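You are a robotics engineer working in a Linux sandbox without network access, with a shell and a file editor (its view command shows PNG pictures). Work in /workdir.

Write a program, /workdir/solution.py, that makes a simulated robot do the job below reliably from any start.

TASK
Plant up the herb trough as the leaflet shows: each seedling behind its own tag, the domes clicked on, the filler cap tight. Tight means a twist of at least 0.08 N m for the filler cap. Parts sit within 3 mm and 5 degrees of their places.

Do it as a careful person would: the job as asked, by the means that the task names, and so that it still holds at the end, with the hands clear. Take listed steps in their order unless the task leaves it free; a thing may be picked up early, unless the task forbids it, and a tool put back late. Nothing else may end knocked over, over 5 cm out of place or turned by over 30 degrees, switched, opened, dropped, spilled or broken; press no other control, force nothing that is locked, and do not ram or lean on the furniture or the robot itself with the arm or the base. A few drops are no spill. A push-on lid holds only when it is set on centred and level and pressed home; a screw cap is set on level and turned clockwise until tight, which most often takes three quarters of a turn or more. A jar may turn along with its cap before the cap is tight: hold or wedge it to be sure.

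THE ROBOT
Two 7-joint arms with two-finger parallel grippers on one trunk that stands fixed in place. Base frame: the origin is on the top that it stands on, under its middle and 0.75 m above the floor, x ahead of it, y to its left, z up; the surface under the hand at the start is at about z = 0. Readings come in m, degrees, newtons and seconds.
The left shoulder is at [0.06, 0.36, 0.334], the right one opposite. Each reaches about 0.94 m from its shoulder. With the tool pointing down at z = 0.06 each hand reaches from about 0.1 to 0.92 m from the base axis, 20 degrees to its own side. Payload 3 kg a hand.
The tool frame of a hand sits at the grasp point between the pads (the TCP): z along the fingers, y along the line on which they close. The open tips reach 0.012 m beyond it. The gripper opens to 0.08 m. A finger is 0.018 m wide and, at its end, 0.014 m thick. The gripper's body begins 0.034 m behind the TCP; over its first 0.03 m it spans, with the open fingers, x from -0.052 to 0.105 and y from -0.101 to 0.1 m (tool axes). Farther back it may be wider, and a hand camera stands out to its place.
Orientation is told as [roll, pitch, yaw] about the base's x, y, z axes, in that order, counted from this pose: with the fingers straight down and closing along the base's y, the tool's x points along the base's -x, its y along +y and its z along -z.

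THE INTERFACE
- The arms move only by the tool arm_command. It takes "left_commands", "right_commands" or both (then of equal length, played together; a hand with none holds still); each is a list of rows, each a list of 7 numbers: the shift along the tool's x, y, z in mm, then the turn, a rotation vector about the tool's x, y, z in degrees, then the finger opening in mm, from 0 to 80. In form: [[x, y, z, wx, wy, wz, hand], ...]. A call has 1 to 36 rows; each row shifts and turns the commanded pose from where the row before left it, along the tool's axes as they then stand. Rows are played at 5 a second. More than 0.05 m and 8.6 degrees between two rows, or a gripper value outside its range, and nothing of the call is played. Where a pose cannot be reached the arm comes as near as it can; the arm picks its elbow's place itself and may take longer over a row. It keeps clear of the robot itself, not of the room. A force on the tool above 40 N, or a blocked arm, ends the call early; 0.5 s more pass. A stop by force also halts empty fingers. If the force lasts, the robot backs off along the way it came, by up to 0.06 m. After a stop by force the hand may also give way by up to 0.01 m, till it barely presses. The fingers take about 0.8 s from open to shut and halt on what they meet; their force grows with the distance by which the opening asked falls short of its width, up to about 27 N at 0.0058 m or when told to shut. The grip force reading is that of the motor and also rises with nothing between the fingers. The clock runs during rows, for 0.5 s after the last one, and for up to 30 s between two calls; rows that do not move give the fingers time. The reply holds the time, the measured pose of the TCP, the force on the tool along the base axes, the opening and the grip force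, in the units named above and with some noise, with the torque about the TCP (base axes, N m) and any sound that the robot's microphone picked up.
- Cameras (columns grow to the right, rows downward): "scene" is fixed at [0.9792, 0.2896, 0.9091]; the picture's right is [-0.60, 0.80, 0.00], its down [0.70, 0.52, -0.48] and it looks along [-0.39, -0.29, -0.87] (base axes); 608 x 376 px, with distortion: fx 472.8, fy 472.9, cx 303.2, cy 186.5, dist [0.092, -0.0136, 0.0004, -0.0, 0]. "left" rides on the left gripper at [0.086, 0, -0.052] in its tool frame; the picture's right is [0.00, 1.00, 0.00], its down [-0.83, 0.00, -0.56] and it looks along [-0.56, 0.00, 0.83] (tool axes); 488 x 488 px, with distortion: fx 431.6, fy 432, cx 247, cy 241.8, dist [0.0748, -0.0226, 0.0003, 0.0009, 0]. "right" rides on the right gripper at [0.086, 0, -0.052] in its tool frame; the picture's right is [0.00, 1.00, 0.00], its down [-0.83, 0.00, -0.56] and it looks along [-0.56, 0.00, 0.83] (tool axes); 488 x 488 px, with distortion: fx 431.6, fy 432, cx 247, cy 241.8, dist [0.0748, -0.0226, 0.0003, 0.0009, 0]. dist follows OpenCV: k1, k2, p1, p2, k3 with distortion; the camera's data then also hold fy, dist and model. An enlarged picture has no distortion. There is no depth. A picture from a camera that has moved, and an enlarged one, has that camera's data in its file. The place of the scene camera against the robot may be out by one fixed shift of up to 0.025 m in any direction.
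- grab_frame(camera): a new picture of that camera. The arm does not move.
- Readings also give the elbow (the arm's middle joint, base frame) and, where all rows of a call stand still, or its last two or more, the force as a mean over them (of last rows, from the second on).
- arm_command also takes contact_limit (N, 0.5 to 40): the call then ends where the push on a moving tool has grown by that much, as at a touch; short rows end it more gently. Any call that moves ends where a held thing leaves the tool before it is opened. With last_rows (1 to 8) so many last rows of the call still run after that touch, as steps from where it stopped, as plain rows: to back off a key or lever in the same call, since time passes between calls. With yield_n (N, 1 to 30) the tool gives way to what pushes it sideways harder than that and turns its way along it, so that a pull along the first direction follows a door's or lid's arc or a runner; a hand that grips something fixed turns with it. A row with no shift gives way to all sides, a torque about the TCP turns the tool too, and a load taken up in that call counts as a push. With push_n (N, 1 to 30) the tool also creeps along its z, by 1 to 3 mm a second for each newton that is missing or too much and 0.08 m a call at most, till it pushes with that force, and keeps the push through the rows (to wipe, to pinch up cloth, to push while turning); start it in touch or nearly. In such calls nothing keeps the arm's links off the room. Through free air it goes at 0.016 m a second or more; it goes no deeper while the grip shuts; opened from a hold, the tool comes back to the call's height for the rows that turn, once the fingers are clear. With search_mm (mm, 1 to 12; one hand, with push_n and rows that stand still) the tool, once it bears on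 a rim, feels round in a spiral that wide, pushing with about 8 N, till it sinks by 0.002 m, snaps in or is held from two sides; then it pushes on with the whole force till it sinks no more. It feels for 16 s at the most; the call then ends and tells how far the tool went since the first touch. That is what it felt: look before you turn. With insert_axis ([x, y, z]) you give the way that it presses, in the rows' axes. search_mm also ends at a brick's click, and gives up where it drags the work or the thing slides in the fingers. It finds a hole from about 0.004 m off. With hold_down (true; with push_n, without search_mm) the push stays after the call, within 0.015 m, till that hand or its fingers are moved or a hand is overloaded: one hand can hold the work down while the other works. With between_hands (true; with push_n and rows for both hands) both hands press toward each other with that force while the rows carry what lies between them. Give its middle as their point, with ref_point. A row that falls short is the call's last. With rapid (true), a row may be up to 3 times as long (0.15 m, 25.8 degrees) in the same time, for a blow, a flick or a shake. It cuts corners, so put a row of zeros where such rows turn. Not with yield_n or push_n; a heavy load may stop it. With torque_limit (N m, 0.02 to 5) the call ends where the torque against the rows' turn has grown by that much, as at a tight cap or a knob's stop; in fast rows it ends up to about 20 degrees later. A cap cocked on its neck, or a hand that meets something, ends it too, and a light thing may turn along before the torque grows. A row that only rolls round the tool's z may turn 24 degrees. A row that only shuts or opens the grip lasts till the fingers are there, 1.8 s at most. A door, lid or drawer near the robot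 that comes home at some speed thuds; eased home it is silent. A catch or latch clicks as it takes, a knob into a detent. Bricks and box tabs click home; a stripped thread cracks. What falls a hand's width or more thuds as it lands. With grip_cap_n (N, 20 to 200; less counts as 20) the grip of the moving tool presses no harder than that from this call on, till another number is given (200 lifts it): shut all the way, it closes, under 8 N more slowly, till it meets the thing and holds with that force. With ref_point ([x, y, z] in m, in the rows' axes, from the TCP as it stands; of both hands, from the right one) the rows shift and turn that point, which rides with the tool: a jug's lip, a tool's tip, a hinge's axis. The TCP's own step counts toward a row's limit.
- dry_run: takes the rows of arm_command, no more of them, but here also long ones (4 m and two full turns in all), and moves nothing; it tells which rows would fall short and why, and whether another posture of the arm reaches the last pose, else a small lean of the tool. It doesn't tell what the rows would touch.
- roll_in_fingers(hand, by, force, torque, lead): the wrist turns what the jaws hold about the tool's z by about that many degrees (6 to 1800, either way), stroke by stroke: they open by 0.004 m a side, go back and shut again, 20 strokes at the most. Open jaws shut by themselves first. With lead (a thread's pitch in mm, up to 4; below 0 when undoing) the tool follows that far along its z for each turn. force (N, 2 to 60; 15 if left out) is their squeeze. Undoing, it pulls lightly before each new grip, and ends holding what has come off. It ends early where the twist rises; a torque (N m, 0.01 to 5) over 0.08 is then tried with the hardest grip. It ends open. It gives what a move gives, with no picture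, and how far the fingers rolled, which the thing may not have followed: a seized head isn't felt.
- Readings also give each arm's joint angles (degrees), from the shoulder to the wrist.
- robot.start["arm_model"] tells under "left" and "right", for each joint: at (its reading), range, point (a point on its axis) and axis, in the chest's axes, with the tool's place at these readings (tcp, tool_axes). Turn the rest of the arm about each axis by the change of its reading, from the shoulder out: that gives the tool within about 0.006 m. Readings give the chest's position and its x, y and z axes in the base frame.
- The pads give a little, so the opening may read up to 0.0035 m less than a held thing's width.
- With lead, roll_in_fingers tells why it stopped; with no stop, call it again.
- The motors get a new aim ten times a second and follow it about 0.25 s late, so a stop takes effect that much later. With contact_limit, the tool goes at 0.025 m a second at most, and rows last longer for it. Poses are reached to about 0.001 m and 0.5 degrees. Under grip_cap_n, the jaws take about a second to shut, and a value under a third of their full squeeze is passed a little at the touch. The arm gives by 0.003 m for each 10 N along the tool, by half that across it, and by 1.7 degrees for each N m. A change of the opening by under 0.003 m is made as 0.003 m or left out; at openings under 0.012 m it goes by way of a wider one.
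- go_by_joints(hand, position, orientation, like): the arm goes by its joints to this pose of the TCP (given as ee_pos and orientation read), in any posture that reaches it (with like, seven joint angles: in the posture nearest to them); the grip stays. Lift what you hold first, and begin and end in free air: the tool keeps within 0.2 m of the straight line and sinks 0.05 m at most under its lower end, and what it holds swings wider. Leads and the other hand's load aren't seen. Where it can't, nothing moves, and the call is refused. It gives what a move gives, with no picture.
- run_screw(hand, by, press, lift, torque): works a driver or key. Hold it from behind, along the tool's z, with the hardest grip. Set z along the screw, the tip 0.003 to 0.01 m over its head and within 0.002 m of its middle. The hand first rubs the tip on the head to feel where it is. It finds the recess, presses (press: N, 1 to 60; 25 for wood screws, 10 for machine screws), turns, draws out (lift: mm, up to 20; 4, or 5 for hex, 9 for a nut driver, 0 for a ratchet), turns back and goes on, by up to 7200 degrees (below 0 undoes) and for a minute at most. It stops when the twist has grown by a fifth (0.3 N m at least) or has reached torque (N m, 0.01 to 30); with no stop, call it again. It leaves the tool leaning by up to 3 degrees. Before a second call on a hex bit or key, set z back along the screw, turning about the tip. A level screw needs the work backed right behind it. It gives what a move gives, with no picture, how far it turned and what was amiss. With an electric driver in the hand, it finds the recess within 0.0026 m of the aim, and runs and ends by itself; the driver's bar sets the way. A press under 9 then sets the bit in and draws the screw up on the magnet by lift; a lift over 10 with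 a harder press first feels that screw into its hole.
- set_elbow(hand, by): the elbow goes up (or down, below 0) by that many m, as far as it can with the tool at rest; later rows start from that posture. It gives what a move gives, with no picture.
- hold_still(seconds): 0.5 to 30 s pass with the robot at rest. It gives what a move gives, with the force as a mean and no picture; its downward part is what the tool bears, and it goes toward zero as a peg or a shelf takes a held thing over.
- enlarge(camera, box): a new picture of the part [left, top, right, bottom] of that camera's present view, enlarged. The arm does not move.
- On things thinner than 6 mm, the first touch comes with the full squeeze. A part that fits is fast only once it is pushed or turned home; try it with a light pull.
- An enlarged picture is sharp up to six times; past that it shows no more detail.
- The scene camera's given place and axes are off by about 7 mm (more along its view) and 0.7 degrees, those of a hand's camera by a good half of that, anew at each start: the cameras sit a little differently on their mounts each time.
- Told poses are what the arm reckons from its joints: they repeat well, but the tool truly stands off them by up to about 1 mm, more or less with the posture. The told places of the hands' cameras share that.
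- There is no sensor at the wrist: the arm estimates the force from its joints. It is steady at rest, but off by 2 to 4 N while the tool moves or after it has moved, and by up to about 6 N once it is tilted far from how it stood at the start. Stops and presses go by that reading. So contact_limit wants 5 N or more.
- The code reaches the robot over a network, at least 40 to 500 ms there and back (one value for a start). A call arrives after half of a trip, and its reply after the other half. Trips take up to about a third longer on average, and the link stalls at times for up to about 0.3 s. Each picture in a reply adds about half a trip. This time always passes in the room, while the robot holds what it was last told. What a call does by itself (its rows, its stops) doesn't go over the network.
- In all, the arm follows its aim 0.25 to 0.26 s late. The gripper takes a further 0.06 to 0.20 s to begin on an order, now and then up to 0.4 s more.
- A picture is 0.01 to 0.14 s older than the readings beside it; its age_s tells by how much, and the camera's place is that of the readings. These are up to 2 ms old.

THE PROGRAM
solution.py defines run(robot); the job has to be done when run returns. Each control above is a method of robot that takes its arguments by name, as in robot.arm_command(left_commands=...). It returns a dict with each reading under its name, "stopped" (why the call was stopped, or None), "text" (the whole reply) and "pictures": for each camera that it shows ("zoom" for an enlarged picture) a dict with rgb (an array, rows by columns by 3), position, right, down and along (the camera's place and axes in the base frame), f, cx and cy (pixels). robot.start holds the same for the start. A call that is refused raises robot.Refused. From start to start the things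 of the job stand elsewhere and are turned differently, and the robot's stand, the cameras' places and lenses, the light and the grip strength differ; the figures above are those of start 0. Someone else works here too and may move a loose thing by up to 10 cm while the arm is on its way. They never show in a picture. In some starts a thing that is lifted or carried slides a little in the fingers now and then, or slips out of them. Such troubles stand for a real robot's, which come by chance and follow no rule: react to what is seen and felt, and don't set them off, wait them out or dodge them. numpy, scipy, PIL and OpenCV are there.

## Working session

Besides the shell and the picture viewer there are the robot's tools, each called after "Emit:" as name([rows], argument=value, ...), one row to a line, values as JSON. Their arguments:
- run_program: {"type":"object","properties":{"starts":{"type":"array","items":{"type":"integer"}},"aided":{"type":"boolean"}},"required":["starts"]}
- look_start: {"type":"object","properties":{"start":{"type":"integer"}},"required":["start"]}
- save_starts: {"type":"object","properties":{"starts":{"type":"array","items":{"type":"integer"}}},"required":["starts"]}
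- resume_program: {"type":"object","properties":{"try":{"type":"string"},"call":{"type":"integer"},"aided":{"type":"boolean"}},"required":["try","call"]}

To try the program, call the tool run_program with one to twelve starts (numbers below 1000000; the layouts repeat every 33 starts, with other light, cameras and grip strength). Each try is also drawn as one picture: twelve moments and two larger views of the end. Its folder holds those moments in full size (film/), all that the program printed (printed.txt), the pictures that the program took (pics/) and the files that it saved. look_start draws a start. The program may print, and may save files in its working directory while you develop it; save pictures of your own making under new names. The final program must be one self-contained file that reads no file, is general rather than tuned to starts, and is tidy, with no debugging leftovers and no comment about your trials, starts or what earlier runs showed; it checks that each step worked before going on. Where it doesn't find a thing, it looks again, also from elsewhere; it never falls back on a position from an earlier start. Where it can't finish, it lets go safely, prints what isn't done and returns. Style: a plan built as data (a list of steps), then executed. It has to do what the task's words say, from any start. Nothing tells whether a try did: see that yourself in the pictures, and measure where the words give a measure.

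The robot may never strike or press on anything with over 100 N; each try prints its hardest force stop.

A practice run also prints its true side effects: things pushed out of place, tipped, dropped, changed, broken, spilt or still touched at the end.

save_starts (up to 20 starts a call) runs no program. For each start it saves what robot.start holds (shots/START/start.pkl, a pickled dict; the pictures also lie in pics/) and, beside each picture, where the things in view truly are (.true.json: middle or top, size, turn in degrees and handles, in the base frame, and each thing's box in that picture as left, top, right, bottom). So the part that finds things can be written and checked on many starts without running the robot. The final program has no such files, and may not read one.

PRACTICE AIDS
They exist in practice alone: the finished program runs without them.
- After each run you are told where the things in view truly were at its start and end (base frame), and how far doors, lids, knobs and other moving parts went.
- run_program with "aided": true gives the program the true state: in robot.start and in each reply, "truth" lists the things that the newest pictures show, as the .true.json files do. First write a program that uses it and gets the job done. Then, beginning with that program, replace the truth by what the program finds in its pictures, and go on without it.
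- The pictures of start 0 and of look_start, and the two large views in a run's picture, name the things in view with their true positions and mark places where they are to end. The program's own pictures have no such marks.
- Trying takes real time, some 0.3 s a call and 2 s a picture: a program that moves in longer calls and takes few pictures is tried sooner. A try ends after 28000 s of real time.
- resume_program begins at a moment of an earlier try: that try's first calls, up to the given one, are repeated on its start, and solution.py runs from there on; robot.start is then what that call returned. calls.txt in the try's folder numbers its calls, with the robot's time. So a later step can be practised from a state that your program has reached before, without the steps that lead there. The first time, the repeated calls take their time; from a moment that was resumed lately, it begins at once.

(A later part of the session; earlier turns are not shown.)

Emit:
run_program(starts=[963972,902681,475872,485484,108573,721273,25934,273349,656453,163035,171968])

```text
start 963972: the program ran to its end; ended at 1074 s after 437 calls; force stops 0; side effects: none; picture: runs/071_start963972/film.png
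truly, at the start (base frame, m): herb trough middle [0.514, -0.024, 0.031], turned 96.0 degrees; pot deck middle [0.57, -0.474, 0.021], turned 2.0 degrees; wick pot middle [0.482, -0.378, 0.032], turned -89.0 degrees; basil seedling middle [0.52, 0.309, 0.036], turned 97.0 degrees; basil tag middle [0.59, 0.403, 0.025], turned 97.0 degrees; wick pot middle [0.522, -0.294, 0.032], turned 93.0 degrees; chive seedling middle [0.529, 0.384, 0.038], turned -114.0 degrees; chive tag middle [0.61, 0.234, 0.025], turned 97.0 degrees; wick pot middle [0.404, -0.301, 0.032], turned 76.0 degrees; red kale seedling middle [0.53, 0.224, 0.035], turned 97.0 degrees; red kale tag middle [0.6, 0.318, 0.025], turned 97.0 degrees; filler cap middle [0.519, -0.225, 0.013], turned 93.0 degrees; clear dome middle [0.436, 0.213, 0.047], turned 97.0 degrees; clear dome middle [0.426, 0.298, 0.047], turned 97.0 degrees; clear dome middle [0.403, 0.369, 0.033], turned -129.0 degrees; parts tray middle [0.51, 0.308, 0.012], turned 97.0 degrees
truly, at the end (base frame, m): herb trough middle [0.515, -0.025, 0.031], turned 96.0 degrees; pot deck middle [0.515, -0.025, 0.067], turned 96.0 degrees; wick pot middle [0.501, 0.024, 0.048], turned -25.0 degrees; basil seedling middle [0.515, -0.115, 0.079], turned 120.0 degrees; basil tag middle [0.562, -0.111, 0.07], turned 97.0 degrees; wick pot middle [0.516, -0.115, 0.048], turned 127.0 degrees; chive seedling middle [0.509, -0.045, 0.081], turned 176.0 degrees; chive tag middle [0.555, -0.042, 0.07], turned 97.0 degrees; wick pot middle [0.509, -0.046, 0.048], turned 160.0 degrees; red kale seedling middle [0.501, 0.024, 0.078], turned 164.0 degrees; red kale tag middle [0.547, 0.028, 0.07], turned 96.0 degrees; filler cap middle [0.495, 0.081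, 0.069], turned -60.0 degrees; clear dome middle [0.516, -0.115, 0.105], turned 104.0 degrees; clear dome middle [0.509, -0.046, 0.105], turned 129.0 degrees; clear dome middle [0.501, 0.024, 0.105], turned -131.0 degrees; folded shorts middle [0.509, 0.696, 0.024], turned 92.0 degrees
All done.

start 902681: the program ran to its end; ended at 912 s after 423 calls; force stops 0; side effects: none; picture: runs/071_start902681/film.png
truly, at the start (base frame, m): herb trough middle [0.508, -0.085, 0.031], turned 88.0 degrees; pot deck middle [0.384, -0.472, 0.024], turned 1.0 degrees; wick pot middle [0.433, -0.323, 0.032], turned -124.0 degrees; basil seedling middle [0.574, 0.225, 0.036], turned 84.0 degrees; basil tag middle [0.662, 0.301, 0.025], turned 84.0 degrees; wick pot middle [0.507, -0.373, 0.032], turned 82.0 degrees; chive seedling middle [0.582, 0.309, 0.038], turned 84.0 degrees; chive tag middle [0.645, 0.132, 0.025], turned 84.0 degrees; wick pot middle [0.653, -0.22, 0.027], turned -36.0 degrees; red kale seedling middle [0.565, 0.14, 0.035], turned 84.0 degrees; red kale tag middle [0.653, 0.217, 0.025], turned 84.0 degrees; filler cap middle [0.516, -0.305, 0.013], turned 82.0 degrees; clear dome middle [0.471, 0.149, 0.047], turned 84.0 degrees; clear dome middle [0.495, 0.231, 0.034], turned -95.0 degrees; clear dome middle [0.487, 0.318, 0.047], turned 84.0 degrees; parts tray middle [0.564, 0.226, 0.012], turned 84.0 degrees
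truly, at the end (base frame, m): herb trough middle [0.508, -0.085, 0.031], turned 87.0 degrees; pot deck middle [0.508, -0.086, 0.067], turned 87.0 degrees; wick pot middle [0.499, -0.105, 0.048], turned -56.0 degrees; basil seedling middle [0.496, -0.174, 0.079], turned 18.0 degrees; basil tag middle [0.542, -0.178, 0.07], turned 87.0 degrees; wick pot middle [0.502, -0.036, 0.048], turned 124.0 degrees; chive seedling middle [0.498, -0.105, 0.081], turned 145.0 degrees; chive tag middle [0.546, -0.108, 0.07], turned 87.0 degrees; wick pot middle [0.496, -0.175, 0.048], turned -6.0 degrees; red kale seedling middle [0.502, -0.036, 0.078], turned 138.0 degrees; red kale tag middle [0.549, -0.038, 0.07], turned 87.0 degrees; filler cap middle [0.505, 0.023, 0.069], turned -68.0 degrees; clear dome middle [0.496, -0.175, 0.105], turned 84.0 degrees; clear dome middle [0.502, -0.036, 0.105], turned -129.0 degrees; clear dome middle [0.499, -0.105, 0.105], turned 59.0 degrees; orange walking shorts middle [0.333, 0.608, 0.028], its own corners (two of the hem, then the upper outer ends) [[0.299, 0.636, 0.001], [0.296, 0.541, 0.001], [0.281, 0.53, 0.044], [0.273, 0.658, 0.011]], the middle of its top edge [0.315, 0.527, 0.051], 22% lying open
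All done.

start 475872: the program ran to its end; ended at 1294 s after 523 calls; force stops 0; side effects: none; picture: runs/071_start475872/film.png
truly, at the start (base frame, m): herb trough middle [0.503, -0.052, 0.031], turned 80.0 degrees; pot deck middle [0.407, -0.454, 0.025], turned -179.0 degrees; wick pot middle [0.581, -0.338, 0.032], turned 84.0 degrees; basil seedling middle [0.536, 0.293, 0.036], turned 83.0 degrees; basil tag middle [0.626, 0.367, 0.025], turned 83.0 degrees; wick pot middle [0.492, -0.329, 0.032], turned 84.0 degrees; chive seedling middle [0.562, 0.373, 0.038], turned 173.0 degrees; chive tag middle [0.605, 0.199, 0.025], turned 83.0 degrees; wick pot middle [0.641, -0.13, 0.027], turned 162.0 degrees; red kale seedling middle [0.526, 0.208, 0.035], turned 83.0 degrees; red kale tag middle [0.615, 0.283, 0.025], turned 83.0 degrees; filler cap middle [0.499, -0.26, 0.013], turned 84.0 degrees; clear dome middle [0.431, 0.22, 0.047], turned 83.0 degrees; clear dome middle [0.442, 0.304, 0.047], turned 83.0 degrees; clear dome middle [0.452, 0.389, 0.047], turned 83.0 degrees; parts tray middle [0.526, 0.294, 0.012], turned 83.0 degrees
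truly, at the end (base frame, m): herb trough middle [0.504, -0.052, 0.031], turned 79.0 degrees; pot deck middle [0.505, -0.052, 0.067], turned 79.0 degrees; wick pot middle [0.505, -0.002, 0.048], turned -48.0 degrees; basil seedling middle [0.479, -0.139, 0.079], turned 54.0 degrees; basil tag middle [0.525, -0.148, 0.07], turned 79.0 degrees; wick pot middle [0.492, -0.07, 0.048], turned 121.0 degrees; chive seedling middle [0.493, -0.07, 0.081], turned -130.0 degrees; chive tag middle [0.538, -0.079, 0.07], turned 80.0 degrees; wick pot middle [0.48, -0.139, 0.048], turned 179.0 degrees; red kale seedling middle [0.505, -0.001, 0.078], turned 25.0 degrees; red kale tag middle [0.552, -0.011, 0.07], turned 80.0 degrees; filler cap middle [0.517, 0.055, 0.069], turned -110.0 degrees; clear dome middle [0.48, -0.139, 0.105], turned 115.0 degrees; clear dome middle [0.492, -0.07, 0.105], turned -17.0 degrees; clear dome middle [0.505, -0.002, 0.105], turned -15.0 degrees; orange walking shorts middle [0.303, 0.646, 0.028], its own corners (two of the hem, then the upper outer ends) [[0.268, 0.673, 0.001], [0.267, 0.578, 0.001], [0.252, 0.567, 0.044], [0.242, 0.695, 0.011]], the middle of its top edge [0.286, 0.564, 0.051], 22% lying open
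pot: stopped in row 4 (right hand): the held thing left the tool; the commanded pose is now the measured one
pot: the pot is not where it was
red kale tag: the red kale tag has slipped out of the fingers
dome: stopped in row 8 (left hand): the held thing left the tool; the commanded pose is now the measured one
All done.

start 485484: the program ran to its end; ended at 946 s after 410 calls; force stops 0; side effects: none; picture: runs/071_start485484/film.png
truly, at the start (base frame, m): herb trough middle [0.513, -0.085, 0.031], turned 96.0 degrees; pot deck middle [0.46, -0.515, 0.024], turned 18.0 degrees; wick pot middle [0.651, -0.139, 0.027], turned -59.0 degrees; basil seedling middle [0.551, 0.232, 0.036], turned 90.0 degrees; basil tag middle [0.63, 0.317, 0.025], turned 90.0 degrees; wick pot middle [0.491, -0.355, 0.032], turned 84.0 degrees; chive seedling middle [0.55, 0.317, 0.038], turned 90.0 degrees; chive tag middle [0.631, 0.147, 0.025], turned 90.0 degrees; wick pot middle [0.209, -0.361, 0.027], turned 148.0 degrees; red kale seedling middle [0.551, 0.147, 0.035], turned 90.0 degrees; red kale tag middle [0.631, 0.232, 0.025], turned 90.0 degrees; filler cap middle [0.499, -0.287, 0.013], turned 84.0 degrees; clear dome middle [0.456, 0.146, 0.047], turned 90.0 degrees; clear dome middle [0.456, 0.231, 0.047], turned 90.0 degrees; clear dome middle [0.455, 0.316, 0.047], turned 90.0 degrees; parts tray middle [0.541, 0.232, 0.012], turned 90.0 degrees
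truly, at the end (base frame, m): herb trough middle [0.513, -0.085, 0.031], turned 96.0 degrees; pot deck middle [0.514, -0.086, 0.067], turned 96.0 degrees; wick pot middle [0.515, -0.177, 0.048], turned -20.0 degrees; basil seedling middle [0.516, -0.177, 0.079], turned -12.0 degrees; basil tag middle [0.561, -0.171, 0.07], turned 97.0 degrees; wick pot middle [0.508, -0.106, 0.048], turned 142.0 degrees; chive seedling middle [0.507, -0.106, 0.081], turned 151.0 degrees; chive tag middle [0.554, -0.102, 0.07], turned 96.0 degrees; wick pot middle [0.499, -0.037, 0.048], turned -133.0 degrees; red kale seedling middle [0.499, -0.037, 0.078], turned 163.0 degrees; red kale tag middle [0.546, -0.032, 0.07], turned 96.0 degrees; filler cap middle [0.493, 0.021, 0.069], turned -64.0 degrees; clear dome middle [0.515, -0.177, 0.105], turned 63.0 degrees; clear dome middle [0.508, -0.106, 0.105], turned 103.0 degrees; clear dome middle [0.499, -0.037, 0.105], turned 7.0 degrees; orange walking shorts middle [0.309, 0.612, 0.028], its own corners (two of the hem, then the upper outer ends) [[0.275, 0.639, 0.001], [0.273, 0.544, 0.001], [0.257, 0.533, 0.044], [0.248, 0.661, 0.011]], the middle of its top edge [0.291, 0.53, 0.051], 22% lying open
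All done.

start 108573: the program ran to its end; ended at 861 s after 381 calls; force stops 0; side effects: none; picture: runs/071_start108573/film.png
truly, at the start (base frame, m): herb trough middle [0.456, -0.047, 0.031], turned 84.0 degrees; pot deck middle [0.484, -0.424, 0.025], turned -177.0 degrees; wick pot middle [0.574, -0.236, 0.032], turned 152.0 degrees; basil seedling middle [0.523, 0.258, 0.036], turned 82.0 degrees; basil tag middle [0.615, 0.331, 0.025], turned 82.0 degrees; wick pot middle [0.478, -0.318, 0.032], turned 93.0 degrees; chive seedling middle [0.536, 0.342, 0.038], turned 82.0 degrees; chive tag middle [0.59, 0.162, 0.025], turned 82.0 degrees; wick pot middle [0.384, -0.311, 0.032], turned -94.0 degrees; red kale seedling middle [0.511, 0.174, 0.035], turned 82.0 degrees; red kale tag middle [0.602, 0.247, 0.025], turned 82.0 degrees; filler cap middle [0.459, -0.249, 0.013], turned 128.0 degrees; clear dome middle [0.417, 0.188, 0.047], turned 82.0 degrees; clear dome middle [0.429, 0.272, 0.047], turned 82.0 degrees; clear dome middle [0.442, 0.356, 0.047], turned 82.0 degrees; parts tray middle [0.513, 0.26, 0.012], turned 82.0 degrees
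truly, at the end (base frame, m): herb trough middle [0.456, -0.048, 0.031], turned 84.0 degrees; pot deck middle [0.455, -0.048, 0.067], turned 84.0 degrees; wick pot middle [0.438, -0.136, 0.048], turned 130.0 degrees; basil seedling middle [0.438, -0.136, 0.079], turned 29.0 degrees; basil tag middle [0.485, -0.142, 0.07], turned 85.0 degrees; wick pot middle [0.445, -0.066, 0.048], turned 143.0 degrees; chive seedling middle [0.445, -0.066, 0.081], turned 135.0 degrees; chive tag middle [0.491, -0.072, 0.07], turned 84.0 degrees; wick pot middle [0.452, 0.003, 0.048], turned -127.0 degrees; red kale seedling middle [0.451, 0.004, 0.078], turned 163.0 degrees; red kale tag middle [0.499, -0.002, 0.07], turned 84.0 degrees; filler cap middle [0.458, 0.06, 0.069], turned -23.0 degrees; clear dome middle [0.438, -0.136, 0.105], turned -23.0 degrees; clear dome middle [0.445, -0.066, 0.105], turned -35.0 degrees; clear dome middle [0.452, 0.003, 0.105], turned 3.0 degrees; folded shorts middle [0.519, 0.672, 0.024], turned 89.0 degrees
All done.

start 721273: the program ran to its end; ended at 769 s after 387 calls; force stops 0; side effects: none; picture: runs/071_start721273/film.png
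truly, at the start (base frame, m): herb trough middle [0.525, -0.008, 0.031], turned 85.0 degrees; pot deck middle [0.497, -0.406, 0.025], turned 180.0 degrees; wick pot middle [0.655, -0.158, 0.027], turned -145.0 degrees; basil seedling middle [0.519, 0.312, 0.036], turned 89.0 degrees; basil tag middle [0.6, 0.396, 0.025], turned 89.0 degrees; wick pot middle [0.532, -0.277, 0.032], turned 88.0 degrees; chive seedling middle [0.522, 0.38, 0.038], turned 152.0 degrees; chive tag middle [0.599, 0.226, 0.025], turned 89.0 degrees; wick pot middle [0.412, -0.239, 0.032], turned 72.0 degrees; red kale seedling middle [0.533, 0.232, 0.035], turned -51.0 degrees; red kale tag middle [0.599, 0.311, 0.025], turned 89.0 degrees; filler cap middle [0.534, -0.208, 0.013], turned 88.0 degrees; clear dome middle [0.424, 0.228, 0.047], turned 89.0 degrees; clear dome middle [0.424, 0.313, 0.047], turned 89.0 degrees; clear dome middle [0.425, 0.398, 0.047], turned 89.0 degrees; parts tray middle [0.509, 0.312, 0.012], turned 89.0 degrees
truly, at the end (base frame, m): herb trough middle [0.526, -0.008, 0.031], turned 84.0 degrees; pot deck middle [0.526, -0.009, 0.067], turned 84.0 degrees; wick pot middle [0.509, -0.097, 0.048], turned -116.0 degrees; basil seedling middle [0.508, -0.096, 0.079], turned 31.0 degrees; basil tag middle [0.555, -0.102, 0.07], turned 85.0 degrees; wick pot middle [0.522, 0.042, 0.048], turned 161.0 degrees; chive seedling middle [0.515, -0.027, 0.081], turned -137.0 degrees; chive tag middle [0.562, -0.032, 0.07], turned 84.0 degrees; wick pot middle [0.515, -0.027, 0.048], turned 116.0 degrees; red kale seedling middle [0.521, 0.042, 0.078], turned -99.0 degrees; red kale tag middle [0.569, 0.038, 0.07], turned 85.0 degrees; filler cap middle [0.528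, 0.1, 0.069], turned -68.0 degrees; clear dome middle [0.509, -0.097, 0.105], turned 134.0 degrees; clear dome middle [0.515, -0.027, 0.105], turned 4.0 degrees; clear dome middle [0.522, 0.042, 0.105], turned 1.0 degrees; folded shorts middle [0.515, 0.705, 0.024], turned 91.0 degrees
All done.

start 25934: the program ran to its end; ended at 963 s after 452 calls; force stops 0; side effects: none; picture: runs/071_start25934/film.png
truly, at the start (base frame, m): herb trough middle [0.541, -0.044, 0.031], turned 98.0 degrees; pot deck middle [0.585, -0.413, 0.025], turned -177.0 degrees; wick pot middle [0.487, -0.254, 0.032], turned 41.0 degrees; basil seedling middle [0.534, 0.279, 0.036], turned 91.0 degrees; basil tag middle [0.613, 0.365, 0.025], turned 91.0 degrees; wick pot middle [0.58, -0.308, 0.032], turned 93.0 degrees; chive seedling middle [0.533, 0.364, 0.038], turned 91.0 degrees; chive tag middle [0.615, 0.195, 0.025], turned 91.0 degrees; wick pot middle [0.487, -0.539, 0.027], turned 109.0 degrees; red kale seedling middle [0.535, 0.194, 0.035], turned 91.0 degrees; red kale tag middle [0.614, 0.28, 0.025], turned 91.0 degrees; filler cap middle [0.576, -0.239, 0.013], turned 93.0 degrees; clear dome middle [0.44, 0.192, 0.047], turned 91.0 degrees; clear dome middle [0.422, 0.273, 0.034], turned 180.0 degrees; clear dome middle [0.438, 0.362, 0.047], turned 91.0 degrees; folded shorts middle [0.52, 0.67, 0.024], turned 94.0 degrees
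truly, at the end (base frame, m): herb trough middle [0.54, -0.043, 0.031], turned 99.0 degrees; pot deck middle [0.539, -0.042, 0.067], turned 99.0 degrees; wick pot middle [0.545, -0.132, 0.048], turned 86.0 degrees; basil seedling middle [0.545, -0.132, 0.079], turned 89.0 degrees; basil tag middle [0.591, -0.126, 0.07], turned 98.0 degrees; wick pot middle [0.535, -0.063, 0.048], turned 114.0 degrees; chive seedling middle [0.535, -0.063, 0.081], turned 154.0 degrees; chive tag middle [0.58, -0.057, 0.07], turned 99.0 degrees; wick pot middle [0.523, 0.006, 0.048], turned 172.0 degrees; red kale seedling middle [0.523, 0.006, 0.078], turned 52.0 degrees; red kale tag middle [0.57, 0.012, 0.07], turned 99.0 degrees; filler cap middle [0.515, 0.063, 0.069], turned -81.0 degrees; clear dome middle [0.545, -0.132, 0.105], turned 97.0 degrees; clear dome middle [0.523, 0.006, 0.105], turned -125.0 degrees; clear dome middle [0.535, -0.063, 0.105], turned 90.0 degrees; orange walking shorts middle [0.248, 0.619, 0.028], its own corners (two of the hem, then the upper outer ends) [[0.209, 0.64, 0.001], [0.222, 0.546, 0.001], [0.209, 0.533, 0.044], [0.18, 0.658, 0.011]], the middle of its top edge [0.243, 0.535, 0.051], 22% lying open
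All done.

start 273349: the program ran to its end; ended at 833 s after 405 calls; force stops 0; side effects: none; picture: runs/071_start273349/film.png
truly, at the start (base frame, m): herb trough middle [0.556, -0.093, 0.031], turned 87.0 degrees; pot deck middle [0.623, -0.528, 0.024], turned 171.0 degrees; wick pot middle [0.722, -0.229, 0.027], turned -58.0 degrees; basil seedling middle [0.56, 0.242, 0.036], turned 105.0 degrees; basil tag middle [0.616, 0.344, 0.025], turned 105.0 degrees; wick pot middle [0.564, -0.375, 0.032], turned 102.0 degrees; chive seedling middle [0.54, 0.305, 0.038], turned -130.0 degrees; chive tag middle [0.659, 0.18, 0.025], turned 105.0 degrees; wick pot middle [0.452, -0.408, 0.032], turned 161.0 degrees; red kale seedling middle [0.594, 0.146, 0.035], turned -3.0 degrees; red kale tag middle [0.637, 0.262, 0.025], turned 105.0 degrees; filler cap middle [0.549, -0.307, 0.013], turned 102.0 degrees; clear dome middle [0.489, 0.135, 0.047], turned 105.0 degrees; clear dome middle [0.468, 0.218, 0.047], turned 105.0 degrees; clear dome middle [0.446, 0.3, 0.047], turned 105.0 degrees; parts tray middle [0.55, 0.239, 0.012], turned 105.0 degrees
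truly, at the end (base frame, m): herb trough middle [0.559, -0.092, 0.031], turned 88.0 degrees; pot deck middle [0.558, -0.092, 0.067], turned 88.0 degrees; wick pot middle [0.547, -0.182, 0.048], turned -32.0 degrees; basil seedling middle [0.546, -0.182, 0.079], turned 56.0 degrees; basil tag middle [0.593, -0.183, 0.07], turned 88.0 degrees; wick pot middle [0.55, -0.112, 0.048], turned 114.0 degrees; chive seedling middle [0.55, -0.112, 0.081], turned -63.0 degrees; chive tag middle [0.596, -0.113, 0.07], turned 89.0 degrees; wick pot middle [0.551, -0.041, 0.048], turned -141.0 degrees; red kale seedling middle [0.551, -0.041, 0.078], turned 60.0 degrees; red kale tag middle [0.598, -0.043, 0.07], turned 89.0 degrees; filler cap middle [0.554, 0.016, 0.069], turned -59.0 degrees; clear dome middle [0.547, -0.182, 0.105], turned 81.0 degrees; clear dome middle [0.55, -0.112, 0.105], turned 100.0 degrees; clear dome middle [0.551, -0.041, 0.105], turned 12.0 degrees; orange walking shorts middle [0.261, 0.567, 0.028], its own corners (two of the hem, then the upper outer ends) [[0.223, 0.589, 0.001], [0.234, 0.495, 0.001], [0.22, 0.482, 0.044], [0.194, 0.607, 0.011]], the middle of its top edge [0.254, 0.483, 0.051], 22% lying open
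All done.

start 656453: the program ran to its end; ended at 876 s after 412 calls; force stops 0; side effects: none; picture: runs/071_start656453/film.png
truly, at the start (base frame, m): herb trough middle [0.526, -0.058, 0.031], turned 76.0 degrees; pot deck middle [0.466, -0.509, 0.023], turned -178.0 degrees; wick pot middle [0.416, -0.342, 0.032], turned -125.0 degrees; basil seedling middle [0.583, 0.267, 0.036], turned 85.0 degrees; basil tag middle [0.67, 0.345, 0.025], turned 85.0 degrees; wick pot middle [0.504, -0.338, 0.032], turned 89.0 degrees; chive seedling middle [0.602, 0.357, 0.038], turned 142.0 degrees; chive tag middle [0.655, 0.176, 0.025], turned 85.0 degrees; wick pot middle [0.713, -0.105, 0.027], turned 128.0 degrees; red kale seedling middle [0.575, 0.183, 0.035], turned 85.0 degrees; red kale tag middle [0.663, 0.26, 0.025], turned 85.0 degrees; filler cap middle [0.505, -0.269, 0.013], turned 89.0 degrees; clear dome middle [0.481, 0.191, 0.047], turned 85.0 degrees; clear dome middle [0.488, 0.276, 0.047], turned 85.0 degrees; clear dome middle [0.496, 0.36, 0.047], turned 85.0 degrees; parts tray middle [0.573, 0.268, 0.012], turned 85.0 degrees
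truly, at the end (base frame, m): herb trough middle [0.526, -0.058, 0.031], turned 76.0 degrees; pot deck middle [0.526, -0.059, 0.067], turned 76.0 degrees; wick pot middle [0.529, -0.008, 0.048], turned -142.0 degrees; basil seedling middle [0.495, -0.143, 0.079], turned 25.0 degrees; basil tag middle [0.542, -0.155, 0.07], turned 76.0 degrees; wick pot middle [0.513, -0.076, 0.048], turned -179.0 degrees; chive seedling middle [0.512, -0.076, 0.081], turned -170.0 degrees; chive tag middle [0.559, -0.087, 0.07], turned 76.0 degrees; wick pot middle [0.497, -0.144, 0.048], turned 158.0 degrees; red kale seedling middle [0.529, -0.008, 0.078], turned 158.0 degrees; red kale tag middle [0.575, -0.019, 0.07], turned 76.0 degrees; filler cap middle [0.544, 0.048, 0.069], turned -85.0 degrees; clear dome middle [0.497, -0.144, 0.105], turned 53.0 degrees; clear dome middle [0.513, -0.076, 0.105], turned 84.0 degrees; clear dome middle [0.529, -0.008, 0.105], turned 4.0 degrees; orange walking shorts middle [0.342, 0.636, 0.028], its own corners (two of the hem, then the upper outer ends) [[0.308, 0.663, 0.001], [0.306, 0.569, 0.001], [0.291, 0.557, 0.044], [0.282, 0.685, 0.011]], the middle of its top edge [0.325, 0.555, 0.051], 22% lying open
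chive seedling: the chive seedling is not where it was
All done.

start 163035: the program ran to its end; ended at 975 s after 480 calls; force stops 0; side effects: none; picture: runs/071_start163035/film.png
truly, at the start (base frame, m): herb trough middle [0.544, -0.108, 0.031], turned 92.0 degrees; pot deck middle [0.523, -0.491, 0.025], turned 174.0 degrees; wick pot middle [0.677, -0.159, 0.027], turned -22.0 degrees; basil seedling middle [0.563, 0.217, 0.036], turned 103.0 degrees; basil tag middle [0.623, 0.317, 0.025], turned 103.0 degrees; wick pot middle [0.533, -0.386, 0.032], turned 84.0 degrees; chive seedling middle [0.553, 0.321, 0.038], turned 151.0 degrees; chive tag middle [0.66, 0.151, 0.025], turned 103.0 degrees; wick pot middle [0.443, -0.377, 0.032], turned 84.0 degrees; red kale seedling middle [0.582, 0.134, 0.035], turned 103.0 degrees; red kale tag middle [0.641, 0.234, 0.025], turned 103.0 degrees; filler cap middle [0.539, -0.317, 0.013], turned 84.0 degrees; clear dome middle [0.489, 0.113, 0.047], turned 103.0 degrees; clear dome middle [0.471, 0.196, 0.047], turned 103.0 degrees; clear dome middle [0.45, 0.28, 0.034], turned -109.0 degrees; parts tray middle [0.554, 0.214, 0.012], turned 103.0 degrees
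truly, at the end (base frame, m): herb trough middle [0.544, -0.108, 0.031], turned 92.0 degrees; pot deck middle [0.544, -0.109, 0.067], turned 91.0 degrees; wick pot middle [0.538, -0.199, 0.048], turned 9.0 degrees; basil seedling middle [0.538, -0.199, 0.079], turned 175.0 degrees; basil tag middle [0.585, -0.198, 0.07], turned 92.0 degrees; wick pot middle [0.536, -0.129, 0.048], turned 115.0 degrees; chive seedling middle [0.535, -0.129, 0.081], turned 104.0 degrees; chive tag middle [0.583, -0.128, 0.07], turned 92.0 degrees; wick pot middle [0.534, -0.059, 0.048], turned 159.0 degrees; red kale seedling middle [0.534, -0.06, 0.078], turned 173.0 degrees; red kale tag middle [0.581, -0.058, 0.07], turned 92.0 degrees; filler cap middle [0.533, -0.001, 0.069], turned -83.0 degrees; clear dome middle [0.538, -0.199, 0.105], turned 72.0 degrees; clear dome middle [0.536, -0.129, 0.105], turned 75.0 degrees; clear dome middle [0.534, -0.059, 0.105], turned 179.0 degrees; orange walking shorts middle [0.272, 0.568, 0.028], its own corners (two of the hem, then the upper outer ends) [[0.235, 0.591, 0.001], [0.242, 0.497, 0.001], [0.228, 0.484, 0.044], [0.206, 0.611, 0.011]], the middle of its top edge [0.262, 0.485, 0.051], 22% lying open
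chive tag: the chive tag has slipped out of the fingers
dome: stopped in row 3 (right hand): the held thing left the tool; the commanded pose is now the measured one
All done.

start 171968: the program ran to its end; ended at 898 s after 432 calls; force stops 0; side effects: none; picture: runs/071_start171968/film.png
truly, at the start (base frame, m): herb trough middle [0.551, -0.099, 0.031], turned 73.0 degrees; pot deck middle [0.459, -0.488, 0.025], turned -15.0 degrees; wick pot middle [0.663, -0.43, 0.032], turned 74.0 degrees; basil seedling middle [0.562, 0.221, 0.036], turned 99.0 degrees; basil tag middle [0.628, 0.318, 0.025], turned 99.0 degrees; wick pot middle [0.556, -0.371, 0.032], turned 88.0 degrees; chive seedling middle [0.549, 0.305, 0.038], turned 99.0 degrees; chive tag middle [0.655, 0.15, 0.025], turned 99.0 degrees; wick pot middle [0.469, -0.347, 0.032], turned 127.0 degrees; red kale seedling middle [0.576, 0.137, 0.035], turned 99.0 degrees; red kale tag middle [0.641, 0.234, 0.025], turned 99.0 degrees; filler cap middle [0.559, -0.302, 0.013], turned 88.0 degrees; clear dome middle [0.482, 0.122, 0.047], turned 99.0 degrees; clear dome middle [0.469, 0.206, 0.047], turned 99.0 degrees; clear dome middle [0.474, 0.301, 0.034], turned -18.0 degrees; parts tray middle [0.552, 0.22, 0.012], turned 99.0 degrees
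truly, at the end (base frame, m): herb trough middle [0.553, -0.097, 0.031], turned 72.0 degrees; pot deck middle [0.554, -0.098, 0.067], turned 72.0 degrees; wick pot middle [0.561, -0.048, 0.048], turned 134.0 degrees; basil seedling middle [0.519, -0.183, 0.079], turned 66.0 degrees; basil tag middle [0.563, -0.196, 0.07], turned 72.0 degrees; wick pot middle [0.54, -0.115, 0.048], turned 88.0 degrees; chive seedling middle [0.539, -0.114, 0.081], turned 156.0 degrees; chive tag middle [0.583, -0.129, 0.07], turned 72.0 degrees; wick pot middle [0.519, -0.182, 0.048], turned 168.0 degrees; red kale seedling middle [0.56, -0.048, 0.078], turned 171.0 degrees; red kale tag middle [0.605, -0.062, 0.07], turned 72.0 degrees; filler cap middle [0.579, 0.007, 0.069], turned -82.0 degrees; clear dome middle [0.519, -0.182, 0.105], turned 136.0 degrees; clear dome middle [0.54, -0.115, 0.105], turned 84.0 degrees; clear dome middle [0.561, -0.048, 0.105], turned -141.0 degrees; orange walking shorts middle [0.27, 0.572, 0.028], its own corners (two of the hem, then the upper outer ends) [[0.233, 0.595, 0.001], [0.242, 0.501, 0.001], [0.228, 0.487, 0.044], [0.204, 0.614, 0.011]], the middle of its top edge [0.262, 0.489, 0.051], 22% lying open
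All done.
```

```bash
cd /workdir && ls runs/071_start475872 && grep -n -i -E "roll|snap|left the tool|thud" runs/071_start475872/calls.txt | cut -c1-260 | head -30
```

```text
calls.txt
film
film.png
pics
printed.txt
solution.py
83:83 294.2 s roll_in_fingers
```

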